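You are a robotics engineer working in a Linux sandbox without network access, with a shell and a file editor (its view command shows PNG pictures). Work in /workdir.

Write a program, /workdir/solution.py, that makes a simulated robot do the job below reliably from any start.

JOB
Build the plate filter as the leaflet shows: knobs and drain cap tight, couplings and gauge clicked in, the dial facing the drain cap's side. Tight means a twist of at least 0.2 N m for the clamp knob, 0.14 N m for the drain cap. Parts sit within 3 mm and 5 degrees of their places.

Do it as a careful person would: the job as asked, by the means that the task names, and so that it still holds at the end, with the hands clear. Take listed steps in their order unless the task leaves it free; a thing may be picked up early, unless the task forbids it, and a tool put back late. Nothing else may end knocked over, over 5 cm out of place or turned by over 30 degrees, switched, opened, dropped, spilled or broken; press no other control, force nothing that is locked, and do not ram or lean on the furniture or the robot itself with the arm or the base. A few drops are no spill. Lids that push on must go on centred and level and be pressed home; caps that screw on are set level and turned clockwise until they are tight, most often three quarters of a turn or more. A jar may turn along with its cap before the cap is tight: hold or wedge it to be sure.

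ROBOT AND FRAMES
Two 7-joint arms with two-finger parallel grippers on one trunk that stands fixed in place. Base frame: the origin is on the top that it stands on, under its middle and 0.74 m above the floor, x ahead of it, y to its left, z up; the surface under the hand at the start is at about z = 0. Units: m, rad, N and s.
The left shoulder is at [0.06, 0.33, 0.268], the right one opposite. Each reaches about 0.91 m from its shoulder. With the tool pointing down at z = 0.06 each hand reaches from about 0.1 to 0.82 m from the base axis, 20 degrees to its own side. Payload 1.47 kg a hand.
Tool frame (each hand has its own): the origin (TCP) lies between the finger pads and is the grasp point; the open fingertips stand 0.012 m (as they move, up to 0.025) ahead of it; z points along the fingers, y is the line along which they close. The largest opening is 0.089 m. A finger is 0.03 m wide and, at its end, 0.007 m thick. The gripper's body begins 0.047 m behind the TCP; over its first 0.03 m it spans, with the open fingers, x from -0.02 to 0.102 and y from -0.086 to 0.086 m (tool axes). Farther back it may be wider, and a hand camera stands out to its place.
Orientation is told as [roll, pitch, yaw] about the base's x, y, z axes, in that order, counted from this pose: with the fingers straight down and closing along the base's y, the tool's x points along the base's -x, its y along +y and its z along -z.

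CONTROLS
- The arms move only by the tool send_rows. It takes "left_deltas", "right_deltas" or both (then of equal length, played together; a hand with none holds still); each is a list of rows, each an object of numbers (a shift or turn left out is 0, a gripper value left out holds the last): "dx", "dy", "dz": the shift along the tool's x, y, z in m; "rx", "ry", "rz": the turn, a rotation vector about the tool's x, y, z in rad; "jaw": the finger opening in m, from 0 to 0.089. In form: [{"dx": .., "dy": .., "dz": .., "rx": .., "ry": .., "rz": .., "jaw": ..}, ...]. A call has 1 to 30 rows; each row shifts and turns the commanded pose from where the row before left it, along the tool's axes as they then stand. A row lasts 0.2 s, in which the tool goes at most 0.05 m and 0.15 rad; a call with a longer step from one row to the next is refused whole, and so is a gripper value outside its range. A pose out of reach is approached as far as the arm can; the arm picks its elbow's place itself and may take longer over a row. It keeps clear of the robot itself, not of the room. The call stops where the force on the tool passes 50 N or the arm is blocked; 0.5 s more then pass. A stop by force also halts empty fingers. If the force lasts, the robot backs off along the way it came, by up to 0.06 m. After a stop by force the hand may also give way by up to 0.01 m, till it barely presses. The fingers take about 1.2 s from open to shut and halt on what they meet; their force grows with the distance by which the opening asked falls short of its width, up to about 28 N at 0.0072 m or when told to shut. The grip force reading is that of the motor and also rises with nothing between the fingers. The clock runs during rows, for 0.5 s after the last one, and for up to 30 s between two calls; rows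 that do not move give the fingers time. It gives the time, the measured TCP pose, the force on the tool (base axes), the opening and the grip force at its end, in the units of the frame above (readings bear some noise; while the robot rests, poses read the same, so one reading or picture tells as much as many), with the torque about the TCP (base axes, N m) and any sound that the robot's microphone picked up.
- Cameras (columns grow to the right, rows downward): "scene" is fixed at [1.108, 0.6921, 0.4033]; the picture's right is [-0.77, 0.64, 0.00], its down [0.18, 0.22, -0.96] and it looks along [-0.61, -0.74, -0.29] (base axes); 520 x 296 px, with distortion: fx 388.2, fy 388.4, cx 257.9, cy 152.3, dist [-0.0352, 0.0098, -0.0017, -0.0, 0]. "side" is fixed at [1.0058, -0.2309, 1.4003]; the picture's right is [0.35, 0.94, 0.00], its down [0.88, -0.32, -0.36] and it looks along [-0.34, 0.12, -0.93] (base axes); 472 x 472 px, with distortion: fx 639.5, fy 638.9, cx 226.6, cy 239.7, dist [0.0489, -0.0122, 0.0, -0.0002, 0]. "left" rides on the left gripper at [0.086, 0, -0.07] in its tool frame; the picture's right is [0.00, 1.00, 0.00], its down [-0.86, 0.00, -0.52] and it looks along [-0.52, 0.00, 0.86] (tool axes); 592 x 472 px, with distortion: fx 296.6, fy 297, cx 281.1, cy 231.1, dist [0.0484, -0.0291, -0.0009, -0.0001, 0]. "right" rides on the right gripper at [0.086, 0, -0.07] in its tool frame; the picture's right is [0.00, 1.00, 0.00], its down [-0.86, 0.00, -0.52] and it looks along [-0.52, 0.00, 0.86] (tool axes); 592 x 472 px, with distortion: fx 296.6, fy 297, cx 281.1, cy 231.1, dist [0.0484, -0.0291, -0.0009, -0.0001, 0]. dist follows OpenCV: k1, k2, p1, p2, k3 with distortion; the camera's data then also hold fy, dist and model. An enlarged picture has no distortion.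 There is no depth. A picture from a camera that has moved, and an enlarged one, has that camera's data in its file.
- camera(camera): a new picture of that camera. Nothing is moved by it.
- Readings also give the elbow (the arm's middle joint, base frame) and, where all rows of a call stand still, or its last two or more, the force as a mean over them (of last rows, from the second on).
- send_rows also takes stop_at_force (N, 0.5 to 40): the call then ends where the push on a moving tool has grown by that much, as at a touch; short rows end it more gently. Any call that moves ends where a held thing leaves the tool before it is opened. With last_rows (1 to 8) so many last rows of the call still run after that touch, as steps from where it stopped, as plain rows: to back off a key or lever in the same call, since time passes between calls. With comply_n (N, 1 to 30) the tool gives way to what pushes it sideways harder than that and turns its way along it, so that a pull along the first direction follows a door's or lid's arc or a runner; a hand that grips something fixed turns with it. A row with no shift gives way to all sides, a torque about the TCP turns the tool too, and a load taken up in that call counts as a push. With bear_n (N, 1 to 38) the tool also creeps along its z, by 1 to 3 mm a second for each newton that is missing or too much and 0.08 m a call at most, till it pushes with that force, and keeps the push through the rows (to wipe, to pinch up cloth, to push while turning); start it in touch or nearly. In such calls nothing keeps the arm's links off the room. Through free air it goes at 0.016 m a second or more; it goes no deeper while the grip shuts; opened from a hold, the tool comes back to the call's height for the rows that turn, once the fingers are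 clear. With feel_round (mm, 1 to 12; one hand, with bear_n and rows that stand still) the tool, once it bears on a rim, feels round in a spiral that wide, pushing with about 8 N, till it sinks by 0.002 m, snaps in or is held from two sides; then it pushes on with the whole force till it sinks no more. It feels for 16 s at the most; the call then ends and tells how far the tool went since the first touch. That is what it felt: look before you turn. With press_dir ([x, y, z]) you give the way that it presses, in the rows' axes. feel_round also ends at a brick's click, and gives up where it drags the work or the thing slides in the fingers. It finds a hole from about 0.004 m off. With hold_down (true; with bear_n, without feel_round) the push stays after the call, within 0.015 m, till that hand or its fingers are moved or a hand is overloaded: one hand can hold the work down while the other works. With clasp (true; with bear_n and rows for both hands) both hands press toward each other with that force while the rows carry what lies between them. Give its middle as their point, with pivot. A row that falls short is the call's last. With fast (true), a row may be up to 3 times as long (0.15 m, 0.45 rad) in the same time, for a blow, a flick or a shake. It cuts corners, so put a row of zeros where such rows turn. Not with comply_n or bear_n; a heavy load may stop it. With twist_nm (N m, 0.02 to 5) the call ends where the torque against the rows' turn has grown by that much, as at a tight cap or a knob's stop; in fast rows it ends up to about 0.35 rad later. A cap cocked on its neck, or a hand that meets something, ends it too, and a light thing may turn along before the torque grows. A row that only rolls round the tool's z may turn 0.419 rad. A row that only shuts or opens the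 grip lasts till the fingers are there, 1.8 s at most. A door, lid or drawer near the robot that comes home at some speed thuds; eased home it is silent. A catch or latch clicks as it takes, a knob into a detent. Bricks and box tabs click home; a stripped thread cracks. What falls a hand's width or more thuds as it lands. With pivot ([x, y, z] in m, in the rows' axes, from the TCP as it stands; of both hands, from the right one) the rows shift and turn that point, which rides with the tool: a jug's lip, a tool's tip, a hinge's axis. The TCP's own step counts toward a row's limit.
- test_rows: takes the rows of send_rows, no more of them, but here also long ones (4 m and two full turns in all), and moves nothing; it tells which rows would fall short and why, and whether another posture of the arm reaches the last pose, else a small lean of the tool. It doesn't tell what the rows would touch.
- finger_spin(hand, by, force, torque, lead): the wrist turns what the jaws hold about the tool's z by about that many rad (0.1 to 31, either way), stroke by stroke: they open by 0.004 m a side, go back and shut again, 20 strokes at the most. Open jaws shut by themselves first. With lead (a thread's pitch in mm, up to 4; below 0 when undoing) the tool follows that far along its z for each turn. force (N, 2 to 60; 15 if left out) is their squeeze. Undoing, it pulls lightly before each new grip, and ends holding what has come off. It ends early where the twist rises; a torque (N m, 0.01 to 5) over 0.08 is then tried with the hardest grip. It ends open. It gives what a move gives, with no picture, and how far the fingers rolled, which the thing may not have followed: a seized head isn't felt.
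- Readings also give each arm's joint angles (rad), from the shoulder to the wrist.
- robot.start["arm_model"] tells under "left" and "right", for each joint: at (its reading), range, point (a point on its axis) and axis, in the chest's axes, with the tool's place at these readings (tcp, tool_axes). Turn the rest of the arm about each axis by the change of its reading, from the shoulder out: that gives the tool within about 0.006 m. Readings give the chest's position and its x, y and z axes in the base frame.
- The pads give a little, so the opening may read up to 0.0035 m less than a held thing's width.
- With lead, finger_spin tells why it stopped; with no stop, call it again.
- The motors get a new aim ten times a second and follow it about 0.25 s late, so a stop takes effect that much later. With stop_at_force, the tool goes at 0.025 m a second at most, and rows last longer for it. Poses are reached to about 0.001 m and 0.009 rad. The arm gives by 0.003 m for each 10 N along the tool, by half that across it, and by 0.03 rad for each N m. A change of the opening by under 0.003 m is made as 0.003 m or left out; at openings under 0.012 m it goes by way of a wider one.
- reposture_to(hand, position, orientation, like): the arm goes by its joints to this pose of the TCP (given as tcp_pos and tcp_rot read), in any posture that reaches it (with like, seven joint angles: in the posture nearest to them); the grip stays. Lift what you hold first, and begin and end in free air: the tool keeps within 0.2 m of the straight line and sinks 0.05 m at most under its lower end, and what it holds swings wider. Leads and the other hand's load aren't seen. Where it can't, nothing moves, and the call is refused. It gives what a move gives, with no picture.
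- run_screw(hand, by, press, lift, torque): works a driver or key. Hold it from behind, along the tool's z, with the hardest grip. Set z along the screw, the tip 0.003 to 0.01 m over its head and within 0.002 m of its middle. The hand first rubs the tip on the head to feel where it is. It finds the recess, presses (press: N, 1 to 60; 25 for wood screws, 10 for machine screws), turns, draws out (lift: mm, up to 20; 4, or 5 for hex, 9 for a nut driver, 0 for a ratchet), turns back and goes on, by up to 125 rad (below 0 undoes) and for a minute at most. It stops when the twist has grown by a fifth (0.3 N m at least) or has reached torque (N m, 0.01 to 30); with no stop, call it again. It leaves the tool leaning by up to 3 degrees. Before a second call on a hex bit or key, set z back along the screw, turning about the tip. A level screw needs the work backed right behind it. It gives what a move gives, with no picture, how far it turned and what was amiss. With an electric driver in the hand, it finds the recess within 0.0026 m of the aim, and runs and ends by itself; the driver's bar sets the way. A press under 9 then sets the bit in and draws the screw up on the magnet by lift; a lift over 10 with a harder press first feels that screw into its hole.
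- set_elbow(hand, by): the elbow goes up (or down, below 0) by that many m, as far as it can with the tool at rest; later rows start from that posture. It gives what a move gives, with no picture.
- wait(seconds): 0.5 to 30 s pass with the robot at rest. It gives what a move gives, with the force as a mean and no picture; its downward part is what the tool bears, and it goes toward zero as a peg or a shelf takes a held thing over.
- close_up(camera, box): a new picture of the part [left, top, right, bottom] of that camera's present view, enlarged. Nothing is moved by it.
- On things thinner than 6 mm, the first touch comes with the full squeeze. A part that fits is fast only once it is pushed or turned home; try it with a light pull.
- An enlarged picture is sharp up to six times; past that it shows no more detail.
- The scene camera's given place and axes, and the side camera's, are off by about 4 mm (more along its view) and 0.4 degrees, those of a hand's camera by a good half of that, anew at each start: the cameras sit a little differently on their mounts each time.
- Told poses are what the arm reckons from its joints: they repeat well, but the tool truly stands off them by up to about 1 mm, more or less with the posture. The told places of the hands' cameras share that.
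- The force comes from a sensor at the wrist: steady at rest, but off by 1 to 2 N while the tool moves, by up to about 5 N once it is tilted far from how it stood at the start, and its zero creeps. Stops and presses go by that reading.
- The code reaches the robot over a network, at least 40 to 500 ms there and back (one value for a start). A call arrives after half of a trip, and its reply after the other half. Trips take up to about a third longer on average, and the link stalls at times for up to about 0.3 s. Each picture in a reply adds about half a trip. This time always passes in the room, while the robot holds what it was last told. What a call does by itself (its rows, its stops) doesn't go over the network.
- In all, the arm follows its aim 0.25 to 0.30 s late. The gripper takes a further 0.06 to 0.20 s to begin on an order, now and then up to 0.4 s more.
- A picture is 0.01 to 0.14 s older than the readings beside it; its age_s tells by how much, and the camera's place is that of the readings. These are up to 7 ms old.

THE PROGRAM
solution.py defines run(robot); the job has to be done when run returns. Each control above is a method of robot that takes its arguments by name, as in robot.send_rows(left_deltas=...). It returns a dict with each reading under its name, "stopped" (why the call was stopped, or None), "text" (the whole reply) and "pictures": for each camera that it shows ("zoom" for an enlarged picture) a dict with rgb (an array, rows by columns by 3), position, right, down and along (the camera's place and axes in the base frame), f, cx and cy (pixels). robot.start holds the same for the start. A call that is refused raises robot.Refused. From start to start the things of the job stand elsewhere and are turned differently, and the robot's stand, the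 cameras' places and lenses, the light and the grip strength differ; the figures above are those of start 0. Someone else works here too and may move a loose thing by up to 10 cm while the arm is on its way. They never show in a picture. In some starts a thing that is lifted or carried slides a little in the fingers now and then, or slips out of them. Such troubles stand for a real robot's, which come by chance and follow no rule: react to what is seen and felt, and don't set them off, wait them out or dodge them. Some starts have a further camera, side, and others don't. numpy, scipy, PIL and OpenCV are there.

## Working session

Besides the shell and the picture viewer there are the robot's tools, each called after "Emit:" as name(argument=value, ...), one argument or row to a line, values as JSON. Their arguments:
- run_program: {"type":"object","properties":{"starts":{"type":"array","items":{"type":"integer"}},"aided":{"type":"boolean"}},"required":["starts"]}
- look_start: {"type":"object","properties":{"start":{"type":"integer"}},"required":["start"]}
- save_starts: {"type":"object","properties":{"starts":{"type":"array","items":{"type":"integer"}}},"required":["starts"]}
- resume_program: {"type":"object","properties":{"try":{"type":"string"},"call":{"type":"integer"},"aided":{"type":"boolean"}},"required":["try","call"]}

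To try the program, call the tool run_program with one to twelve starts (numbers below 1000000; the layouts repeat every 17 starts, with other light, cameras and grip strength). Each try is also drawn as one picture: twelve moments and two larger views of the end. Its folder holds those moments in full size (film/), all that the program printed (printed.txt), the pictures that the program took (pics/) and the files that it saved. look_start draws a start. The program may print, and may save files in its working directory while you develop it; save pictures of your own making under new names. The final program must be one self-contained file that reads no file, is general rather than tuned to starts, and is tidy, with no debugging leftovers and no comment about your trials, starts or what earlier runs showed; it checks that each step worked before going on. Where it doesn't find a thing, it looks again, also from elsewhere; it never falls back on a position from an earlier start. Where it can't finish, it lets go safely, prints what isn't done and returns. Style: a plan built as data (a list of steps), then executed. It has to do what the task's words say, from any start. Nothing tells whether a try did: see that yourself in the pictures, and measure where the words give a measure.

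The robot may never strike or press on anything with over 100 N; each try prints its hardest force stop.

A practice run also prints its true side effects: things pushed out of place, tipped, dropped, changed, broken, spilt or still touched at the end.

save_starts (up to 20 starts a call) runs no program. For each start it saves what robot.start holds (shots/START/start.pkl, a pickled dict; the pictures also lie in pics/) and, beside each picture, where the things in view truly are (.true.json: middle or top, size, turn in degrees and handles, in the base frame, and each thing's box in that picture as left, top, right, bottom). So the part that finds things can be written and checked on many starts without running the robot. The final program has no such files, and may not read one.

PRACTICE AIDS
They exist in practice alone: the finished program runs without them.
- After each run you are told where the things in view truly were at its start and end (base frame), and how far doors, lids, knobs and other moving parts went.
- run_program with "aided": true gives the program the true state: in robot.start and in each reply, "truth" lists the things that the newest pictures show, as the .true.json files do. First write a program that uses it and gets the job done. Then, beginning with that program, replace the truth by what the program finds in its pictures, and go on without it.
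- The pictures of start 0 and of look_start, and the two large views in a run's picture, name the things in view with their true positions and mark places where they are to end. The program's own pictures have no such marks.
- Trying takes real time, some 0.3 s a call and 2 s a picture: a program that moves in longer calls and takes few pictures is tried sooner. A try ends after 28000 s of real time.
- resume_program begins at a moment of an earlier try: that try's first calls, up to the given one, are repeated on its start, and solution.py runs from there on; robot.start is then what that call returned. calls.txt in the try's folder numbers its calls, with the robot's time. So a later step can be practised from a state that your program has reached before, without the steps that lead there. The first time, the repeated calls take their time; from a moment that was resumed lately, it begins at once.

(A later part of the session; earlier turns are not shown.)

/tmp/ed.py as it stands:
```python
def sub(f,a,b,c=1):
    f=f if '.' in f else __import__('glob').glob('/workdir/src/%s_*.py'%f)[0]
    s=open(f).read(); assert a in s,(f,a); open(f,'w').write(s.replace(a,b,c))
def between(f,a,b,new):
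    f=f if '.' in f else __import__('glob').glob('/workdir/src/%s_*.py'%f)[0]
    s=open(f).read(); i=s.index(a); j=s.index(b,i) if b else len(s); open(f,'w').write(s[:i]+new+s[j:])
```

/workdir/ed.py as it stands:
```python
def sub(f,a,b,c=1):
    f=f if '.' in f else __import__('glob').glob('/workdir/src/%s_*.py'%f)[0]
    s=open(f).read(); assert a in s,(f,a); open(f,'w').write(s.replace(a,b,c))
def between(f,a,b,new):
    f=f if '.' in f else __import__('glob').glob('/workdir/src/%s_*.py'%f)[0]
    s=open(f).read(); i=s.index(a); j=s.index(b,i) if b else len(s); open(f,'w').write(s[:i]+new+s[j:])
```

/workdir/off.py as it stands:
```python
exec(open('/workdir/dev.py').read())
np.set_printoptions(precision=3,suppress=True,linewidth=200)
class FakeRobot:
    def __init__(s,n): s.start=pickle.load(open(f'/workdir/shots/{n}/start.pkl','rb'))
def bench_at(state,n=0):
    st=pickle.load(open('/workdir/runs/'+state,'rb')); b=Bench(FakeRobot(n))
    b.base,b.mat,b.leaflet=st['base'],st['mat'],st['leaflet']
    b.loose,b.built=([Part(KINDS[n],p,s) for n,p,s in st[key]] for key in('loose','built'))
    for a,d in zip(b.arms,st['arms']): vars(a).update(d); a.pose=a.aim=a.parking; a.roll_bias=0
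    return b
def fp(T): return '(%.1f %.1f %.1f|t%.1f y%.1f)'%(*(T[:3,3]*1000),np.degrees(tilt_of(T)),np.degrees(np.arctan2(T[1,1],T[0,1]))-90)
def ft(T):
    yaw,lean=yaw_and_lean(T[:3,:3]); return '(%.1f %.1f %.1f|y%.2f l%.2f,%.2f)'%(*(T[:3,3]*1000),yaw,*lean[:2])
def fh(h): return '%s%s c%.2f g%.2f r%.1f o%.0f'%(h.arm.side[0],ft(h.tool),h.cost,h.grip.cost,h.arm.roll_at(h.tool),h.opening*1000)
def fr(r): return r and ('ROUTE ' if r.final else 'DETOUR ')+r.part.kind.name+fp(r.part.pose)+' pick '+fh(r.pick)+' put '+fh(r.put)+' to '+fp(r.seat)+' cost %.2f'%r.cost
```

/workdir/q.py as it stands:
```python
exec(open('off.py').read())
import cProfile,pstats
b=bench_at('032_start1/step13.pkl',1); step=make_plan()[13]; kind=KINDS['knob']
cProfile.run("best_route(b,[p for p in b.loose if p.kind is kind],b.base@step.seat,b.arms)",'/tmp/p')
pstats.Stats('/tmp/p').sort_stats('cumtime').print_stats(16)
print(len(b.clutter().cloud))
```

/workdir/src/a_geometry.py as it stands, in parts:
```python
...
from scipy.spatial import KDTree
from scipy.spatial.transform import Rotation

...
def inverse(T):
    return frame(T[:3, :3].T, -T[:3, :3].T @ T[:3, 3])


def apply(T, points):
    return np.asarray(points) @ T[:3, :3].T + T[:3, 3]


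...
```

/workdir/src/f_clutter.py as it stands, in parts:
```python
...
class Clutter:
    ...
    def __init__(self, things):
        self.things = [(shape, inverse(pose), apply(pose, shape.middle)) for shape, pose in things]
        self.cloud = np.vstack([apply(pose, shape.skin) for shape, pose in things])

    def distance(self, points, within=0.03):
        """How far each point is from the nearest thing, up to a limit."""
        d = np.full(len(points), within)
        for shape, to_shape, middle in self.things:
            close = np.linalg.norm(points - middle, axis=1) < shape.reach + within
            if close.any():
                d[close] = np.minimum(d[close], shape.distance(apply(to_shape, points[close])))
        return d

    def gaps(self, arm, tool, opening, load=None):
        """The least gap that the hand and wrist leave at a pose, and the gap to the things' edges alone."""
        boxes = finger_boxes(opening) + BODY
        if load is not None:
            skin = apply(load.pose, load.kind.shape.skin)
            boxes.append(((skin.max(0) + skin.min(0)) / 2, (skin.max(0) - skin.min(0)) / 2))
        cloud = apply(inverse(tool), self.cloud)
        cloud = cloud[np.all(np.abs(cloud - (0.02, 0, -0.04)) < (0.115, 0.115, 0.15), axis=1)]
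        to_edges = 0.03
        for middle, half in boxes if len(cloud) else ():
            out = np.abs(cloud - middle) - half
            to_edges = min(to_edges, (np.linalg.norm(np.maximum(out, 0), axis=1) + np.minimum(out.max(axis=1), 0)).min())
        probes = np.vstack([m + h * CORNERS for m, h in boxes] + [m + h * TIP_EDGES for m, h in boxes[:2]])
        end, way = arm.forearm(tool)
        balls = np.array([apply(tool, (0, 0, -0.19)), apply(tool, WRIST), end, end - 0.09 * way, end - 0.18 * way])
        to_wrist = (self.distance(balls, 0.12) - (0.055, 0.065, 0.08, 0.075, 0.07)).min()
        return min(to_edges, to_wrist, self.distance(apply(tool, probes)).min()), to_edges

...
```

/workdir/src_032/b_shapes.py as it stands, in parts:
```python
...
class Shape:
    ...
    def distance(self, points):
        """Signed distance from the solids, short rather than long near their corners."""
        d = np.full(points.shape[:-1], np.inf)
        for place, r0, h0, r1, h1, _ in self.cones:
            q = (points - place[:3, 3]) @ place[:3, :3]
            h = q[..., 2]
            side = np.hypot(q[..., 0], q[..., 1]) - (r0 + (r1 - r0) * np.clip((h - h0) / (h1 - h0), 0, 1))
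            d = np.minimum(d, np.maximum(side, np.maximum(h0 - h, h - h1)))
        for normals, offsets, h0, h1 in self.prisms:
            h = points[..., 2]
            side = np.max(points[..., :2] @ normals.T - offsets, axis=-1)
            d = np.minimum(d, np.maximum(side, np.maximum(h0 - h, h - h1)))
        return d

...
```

```bash
cd /workdir; cat > e1.py <<'E'
from ed import *
sub('f','''        cloud = apply(inverse(tool), self.cloud)
        cloud = cloud[np.all(np.abs(cloud - (0.02, 0, -0.04)) < (0.115, 0.115, 0.15), axis=1)]
        to_edges = 0.03
        for middle, half in boxes if len(cloud) else ():
            out = np.abs(cloud - middle) - half
            to_edges = min(to_edges, (np.linalg.norm(np.maximum(out, 0), axis=1) + np.minimum(out.max(axis=1), 0)).min())
''','''        cloud = tool[:3, :3].T @ (self.cloud.T - tool[:3, 3:])
        cloud = cloud[:, (np.abs(cloud[0] - 0.02) < 0.115) & (np.abs(cloud[1]) < 0.115) & (np.abs(cloud[2] + 0.04) < 0.15)]
        to_edges = 0.03
        for middle, half in boxes if cloud.size else ():
            out = [np.abs(cloud[k] - middle[k]) - half[k] for k in range(3)]
            outside = np.sqrt(sum(np.maximum(each, 0) ** 2 for each in out))
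            to_edges = min(to_edges, (outside + np.minimum(np.maximum.reduce(out), 0)).min())
        if to_edges < 0:
            return to_edges, to_edges
''')
sub('f','''        self.cloud = np.vstack([apply(pose, shape.skin) for shape, pose in things])''','''        self.cloud = np.asfortranarray(np.vstack([apply(pose, shape.skin) for shape, pose in things]))''')
sub('f','''        for shape, to_shape, middle in self.things:
            close = np.linalg.norm(points - middle, axis=1) < shape.reach + within
            if close.any():
                d[close] = np.minimum(d[close], shape.distance(apply(to_shape, points[close])))
''','''        for (shape, to_shape), close in zip(self.things, cdist(self.middles, points) < self.reaches + within):
            if close.any():
                d[close] = np.minimum(d[close], shape.distance(apply(to_shape, points[close])))
''')
sub('f','''        self.things = [(shape, inverse(pose), apply(pose, shape.middle)) for shape, pose in things]
''','''        self.things = [(shape, inverse(pose)) for shape, pose in things]
        self.middles = np.array([apply(pose, shape.middle) for shape, pose in things])
        self.reaches = np.array([[shape.reach] for shape, _ in things])
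''')
sub('a','from scipy.spatial.transform','from scipy.spatial.distance import cdist\nfrom scipy.spatial.transform')
sub('b','''            side = np.max(points[..., :2] @ normals.T - offsets, axis=-1)
''','''            side = (normals @ level - offsets[:, None]).max(axis=0).reshape(h.shape)
''')
sub('b','''        for normals, offsets, h0, h1 in self.prisms:
            h = points[..., 2]
''','''        level, h = points.reshape(-1, 3)[:, :2].T, points[..., 2]
        for normals, offsets, h0, h1 in self.prisms:
''')
E
python e1.py; python q.py | cut -c1-150 | tail -20
```

```text
   ncalls  tottime  percall  cumtime  percall filename:lineno(function)
        1    0.000    0.000   11.387   11.387 {built-in method builtins.exec}
        1    0.000    0.000   11.387   11.387 <string>:1(<module>)
        1    0.000    0.000   11.387   11.387 /workdir/src/h_routes.py:112(best_route)
        1    0.002    0.002   11.334   11.334 /workdir/src/h_routes.py:86(detour)
      980    0.101    0.000   11.276    0.012 /workdir/src/f_clutter.py:118(best_hold)
      658    0.004    0.000   10.108    0.015 /workdir/src/h_routes.py:20(pick_hold)
     6441    3.014    0.000    9.234    0.001 /workdir/src/f_clutter.py:29(gaps)
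92217/21497    0.021    0.000    8.361    0.000 {built-in method builtins.min}
      332    0.001    0.000    8.355    0.025 /workdir/src/h_routes.py:100(<genexpr>)
      616    0.002    0.000    8.353    0.014 /workdir/src/h_routes.py:98(<genexpr>)
     3907    0.228    0.000    2.882    0.001 /workdir/src/f_clutter.py:21(distance)
    24201    1.704    0.000    2.278    0.000 /workdir/src/b_shapes.py:72(distance)
85696/67312    0.037    0.000    2.245    0.000 {built-in method builtins.sorted}
        3    0.000    0.000    2.216    0.739 /workdir/src/h_routes.py:67(best_few)
     7141    0.242    0.000    2.018    0.000 /workdir/src/e_arm.py:107(forearm)
      127    0.000    0.000    1.707    0.013 /workdir/src/h_routes.py:90(<genexpr>)


10186
```

```bash
cd /workdir && wc -l src/*.py && cat trace.py.txt && cat tb.py build.py
```

```text
    84 src/a_geometry.py
   269 src/b_shapes.py
   161 src/c_fit.py
   257 src/d_search.py
   266 src/e_arm.py
   151 src/f_clutter.py
   252 src/g_bench.py
   117 src/h_routes.py
   248 src/i_carry.py
   243 src/j_fasten.py
    73 src/k_plan.py
  2121 total
import sys,glob,time,pickle,os,functools,traceback,copy
np.set_printoptions(precision=4,suppress=True,linewidth=200)
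_out=open('dbg.txt','w'); _T0=time.time()
class _S: calls=0; clock=0; depth=0; truth=[]; nfit=0; pics=0
def P(*a): print('%4d %5.0f %4.0f'%(_S.calls,_S.clock,time.time()-_T0),' '*_S.depth+' '.join(str(x) for x in a),file=_out,flush=True)
def fp(T):
    return '(%.1f %.1f %.1f|t%.1f y%.1f)'%(*(T[:3,3]*1000),np.degrees(tilt_of(T)),np.degrees(np.arctan2(T[1,1],T[0,1]))-90)
def ft(T):
    yaw,lean=yaw_and_lean(T[:3,:3]); return '(%.1f %.1f %.1f|y%.3f l%.3f,%.3f)'%(*(T[:3,3]*1000),yaw,*lean[:2])
def _extra(l): return [x[:330] for x in l['text'].split('\n') if x and not x.startswith(('left','right','chest','clock'))]
def show(a,tag=''):
    l=a.reply; h=a.side
    ex=[x[:330] for x in l['text'].split('\n') if x and not x.startswith(('left','right','chest','clock'))]
    ex=[x.split('; the commanded')[0].replace('the force on the tool changed by as much as was asked','FORCE') for x in ex]
    P(f"{tag} {h[0]}{ft(a.pose)} r{a.roll:.2f} q3 {a.joints[2]:.1f} e{a.elbow[2]:.2f} F{a.force} T{a.twist} w{a.opening*1000:.1f}",ex or '')
class Counted:
    def __init__(s,robot,calls=0): s.r=robot; s.start=robot.start; s.Refused=robot.Refused; _S.calls=calls
    def __getattr__(s,n):
        f=getattr(s.r,n)
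        def g(**k):
            _S.calls+=1
            r=f(**k); _S.clock=r.get('clock',_S.clock)
            if n=='set_elbow': P('ELBOW',k['hand'],r[k['hand']+'_elbow'],r[k['hand']+'_joint angles'],_extra(r))
            if n=='close_up': _S.pics+=1
            if n=='test_rows' and 'fall short' in r['text']: P('TEST',r['text'][:300])
            if n=='reposture_to' and abs(abs(k['position'][1])-0.47)>0.001: P('REPOSTURE')
            return r
        return g
def truth_of(robot,cam='scene'): return robot.camera(camera=cam).get('truth',[])
def near(T,p):
    t=min(T,key=lambda t:np.linalg.norm(np.array(t['centre'])-p)); return {k:v for k,v in t.items() if k not in('box','size')}
def _wrap(owner,name,after=None,before=None):
    f=getattr(owner,name) if owner else globals()[name]
    @functools.wraps(f)
    def g(*a,**k):
        if before: before(*a,**k)
        _S.depth+=1; t=time.process_time()
        try: r=f(*a,**k)
        finally: _S.depth-=1
        if after: after(r,time.process_time()-t,*a,**k)
        return r
    if owner: setattr(owner,name,g)
    else: globals()[name]=g
def _draw(v,shape,pose):
    im=v.rgb.copy(); m=EdgeMatch(shape,pose,v,0.001)
    if m.count:
        px,_=v.project(apply(pose,m.points)); vote=m.pull(pose,0.0003)[2]
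        for p,w in zip(px,vote): cv2.circle(im,tuple(int(round(x)) for x in p),1,(0,255,255) if w>0.4 else (255,0,255),-1)
    return im
os.makedirs('fits',exist_ok=True)
def _keep(tag,shape,pose,views,score):
    cv2.imwrite('fits/%04d_%s_%s.jpg'%(_S.calls,tag.replace(' ','_'),('%.2f'%score)[2:]),np.hstack([_draw(v,shape,pose) for v in views[:3]])[...,::-1])
def _fit(r,t,shape,pose,views,*a,**k):
    who=sys._getframe(2).f_code.co_name
    if who=='<genexpr>': who=sys._getframe(3).f_code.co_name
    if who in('check_load','check_base','calibrate','recover_base'):
        d=(apply(r[0],shape.middle)-apply(pose,shape.middle))*1000; rv=np.degrees(rotvec_of(r[0][:3,:3]@pose[:3,:3].T))
        P(who,'%.2f'%r[1],fp(r[0]),'d',d.round(1),'rot',rv.round(1)); _keep(who,shape,r[0],views,r[1])
_wrap(None,'fit',_fit)
def _measure(r,t,kind,guess,views,*a,**k):
    who=sys._getframe(2).f_code.co_name
    if who=='<genexpr>': who=sys._getframe(3).f_code.co_name
    if who in('examine','sight'):
        P(who,kind.name,'%.2f'%r.score,fp(r.pose),'d',((r.middle-apply(guess,kind.shape.middle))*1000).round(1),'nv',len(views)); _keep(who+kind.name,kind.shape,r.pose,views,r.score)
_wrap(None,'measure',_measure)
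def _send(r,t,a,rows,**k):
    if k or not r or VERBOSE or (len(rows)==1 and list(rows[0])==['jaw'] and rows[0]['jaw']<a.opening-0.001) or len(_extra(a.reply))>0 or sys._getframe(2).f_code.co_name=='shift': show(a,'send%d %s'%(len(rows),{x:(round(float(y),2) if np.isscalar(y) else '') for x,y in k.items()} or ''))
VERBOSE=False
_wrap(Arm,'send',_send)
def _route(r,t,*a):
    if r:
        h=lambda h:'%s%s c%.2f r%.1f o%.0f'%(h.arm.side[0],ft(h.tool),h.cost,h.arm.roll_at(h.tool),h.opening*1000)
        P('ROUTE' if r.final else 'DETOUR',r.part.kind.name,fp(r.part.pose),'pick',h(r.pick),'put',h(r.put),'g%.2f cpu%.1f'%(r.pick.grip.cost,t))
_wrap(None,'best_route',_route)
def _stock(r,t,b,views):
    P('stock cpu%.1f'%t,'MISSING',[k.name for k in b.missing()],'; '.join('%s %.2f %s'%(p.kind.name,p.score,fp(p.pose)) for p in b.loose))
    vs=[copy.copy(v) for v in views]
    for v in vs: v.maps=v.labels=v.tones=None; v.in_the_way=[]
    pickle.dump(([vars(v) for v in vs],b.base,b.leaflet),open('stock%04d.pkl'%_S.calls,'wb'))
_wrap(Bench,'take_stock',_stock)
_wrap(Bench,'calibrate',lambda r,t,b,a:P('mount',(a.mount_error[:3,3]*1000).round(1),np.degrees(rotvec_of(a.mount_error[:3,:3])).round(2),a.gains))
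_wrap(None,'find_leaflet',lambda r,t,*a:P('leaflet',r is not None and fp(r),'cpu%.1f'%t))
_wrap(None,'find_base',lambda r,t,*a:P('find_base',r[0] is not None and fp(r[0]),r[1]))
_wrap(None,'clear_hands',before=lambda b,tr:P('TROUBLE',repr(tr)))
def _isat(r,t,a,pose):
    if not r: P('MISSED',a.side,ft(pose),'by',np.array(apart(a.pose,pose)),ft(a.pose),a.joints,a.reply['text'][:200].replace('\n',' | '))
_wrap(Arm,'is_at',_isat)
def checkpoint(b,k):
    st=dict(calls=_S.calls,base=b.base,mat=b.mat,leaflet=b.leaflet,loose=[(p.kind.name,p.pose,p.score) for p in b.loose],built=[(p.kind.name,p.pose,p.score) for p in b.built],
            arms=[dict(mount_error=a.mount_error,gains=a.gains,jaw=a.jaw) for a in b.arms])
    pickle.dump(st,open('step%02d.pkl'%k,'wb'))
def restore(b,st):
    b.base,b.mat,b.leaflet=st['base'],st['mat'],st['leaflet']
    b.loose,b.built=([Part(KINDS[n],p,s) for n,p,s in st[key]] for key in('loose','built'))
    for a,d in zip(b.arms,st['arms']): vars(a).update(d)
def resumed(robot):
    d=pickle.load(open('/workdir/shots/0/start.pkl','rb'))
    robot.start.setdefault('arm_model',d['arm_model'])
    robot.start.setdefault('pictures',{})
    for h in('left','right'): robot.start['pictures'].setdefault(h,d['pictures'][h])
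def drive(robot,steps=None,state=None):
    st=state and pickle.load(open('/workdir/runs/'+state,'rb'))
    if st: resumed(robot)
    b=Bench(Counted(robot,st['calls'] if st else 0)); plan=make_plan()
    if st: restore(b,st)
    for k in steps if steps is not None else range(len(plan)):
        checkpoint(b,k); P('=== STEP',k,plan[k].outcome)
        try:
            if not execute(b,plan[k]): P('GAVE UP'); break
        except Exception: P(traceback.format_exc()); print('CRASH',k); break
    else: checkpoint(b,k+1); P('=== DONE'); print('DONE')
    if steps is None:
        for a in b.arms: trouble_with(b.park,a)
    return b
# traced build: self-contained snapshot of src + trace, so src can be edited while it runs
import glob,sys
src=''.join(open(f).read() for f in sorted(glob.glob('/workdir/src/*.py')))
open('/workdir/solution.py','w').write(src+'\n'+open('/workdir/trace.py.txt').read()+'\nATTEMPTS=%s\ndef run(robot):\n    drive(robot%s)\n'%(sys.argv[1],','+sys.argv[2] if len(sys.argv)>2 else ''))
import glob,sys
src=''.join(open(f).read() for f in sorted(glob.glob('/workdir/src/*.py')))
open('/workdir/solution.py','w').write(src)
print(src.count('\n'),'lines')
```

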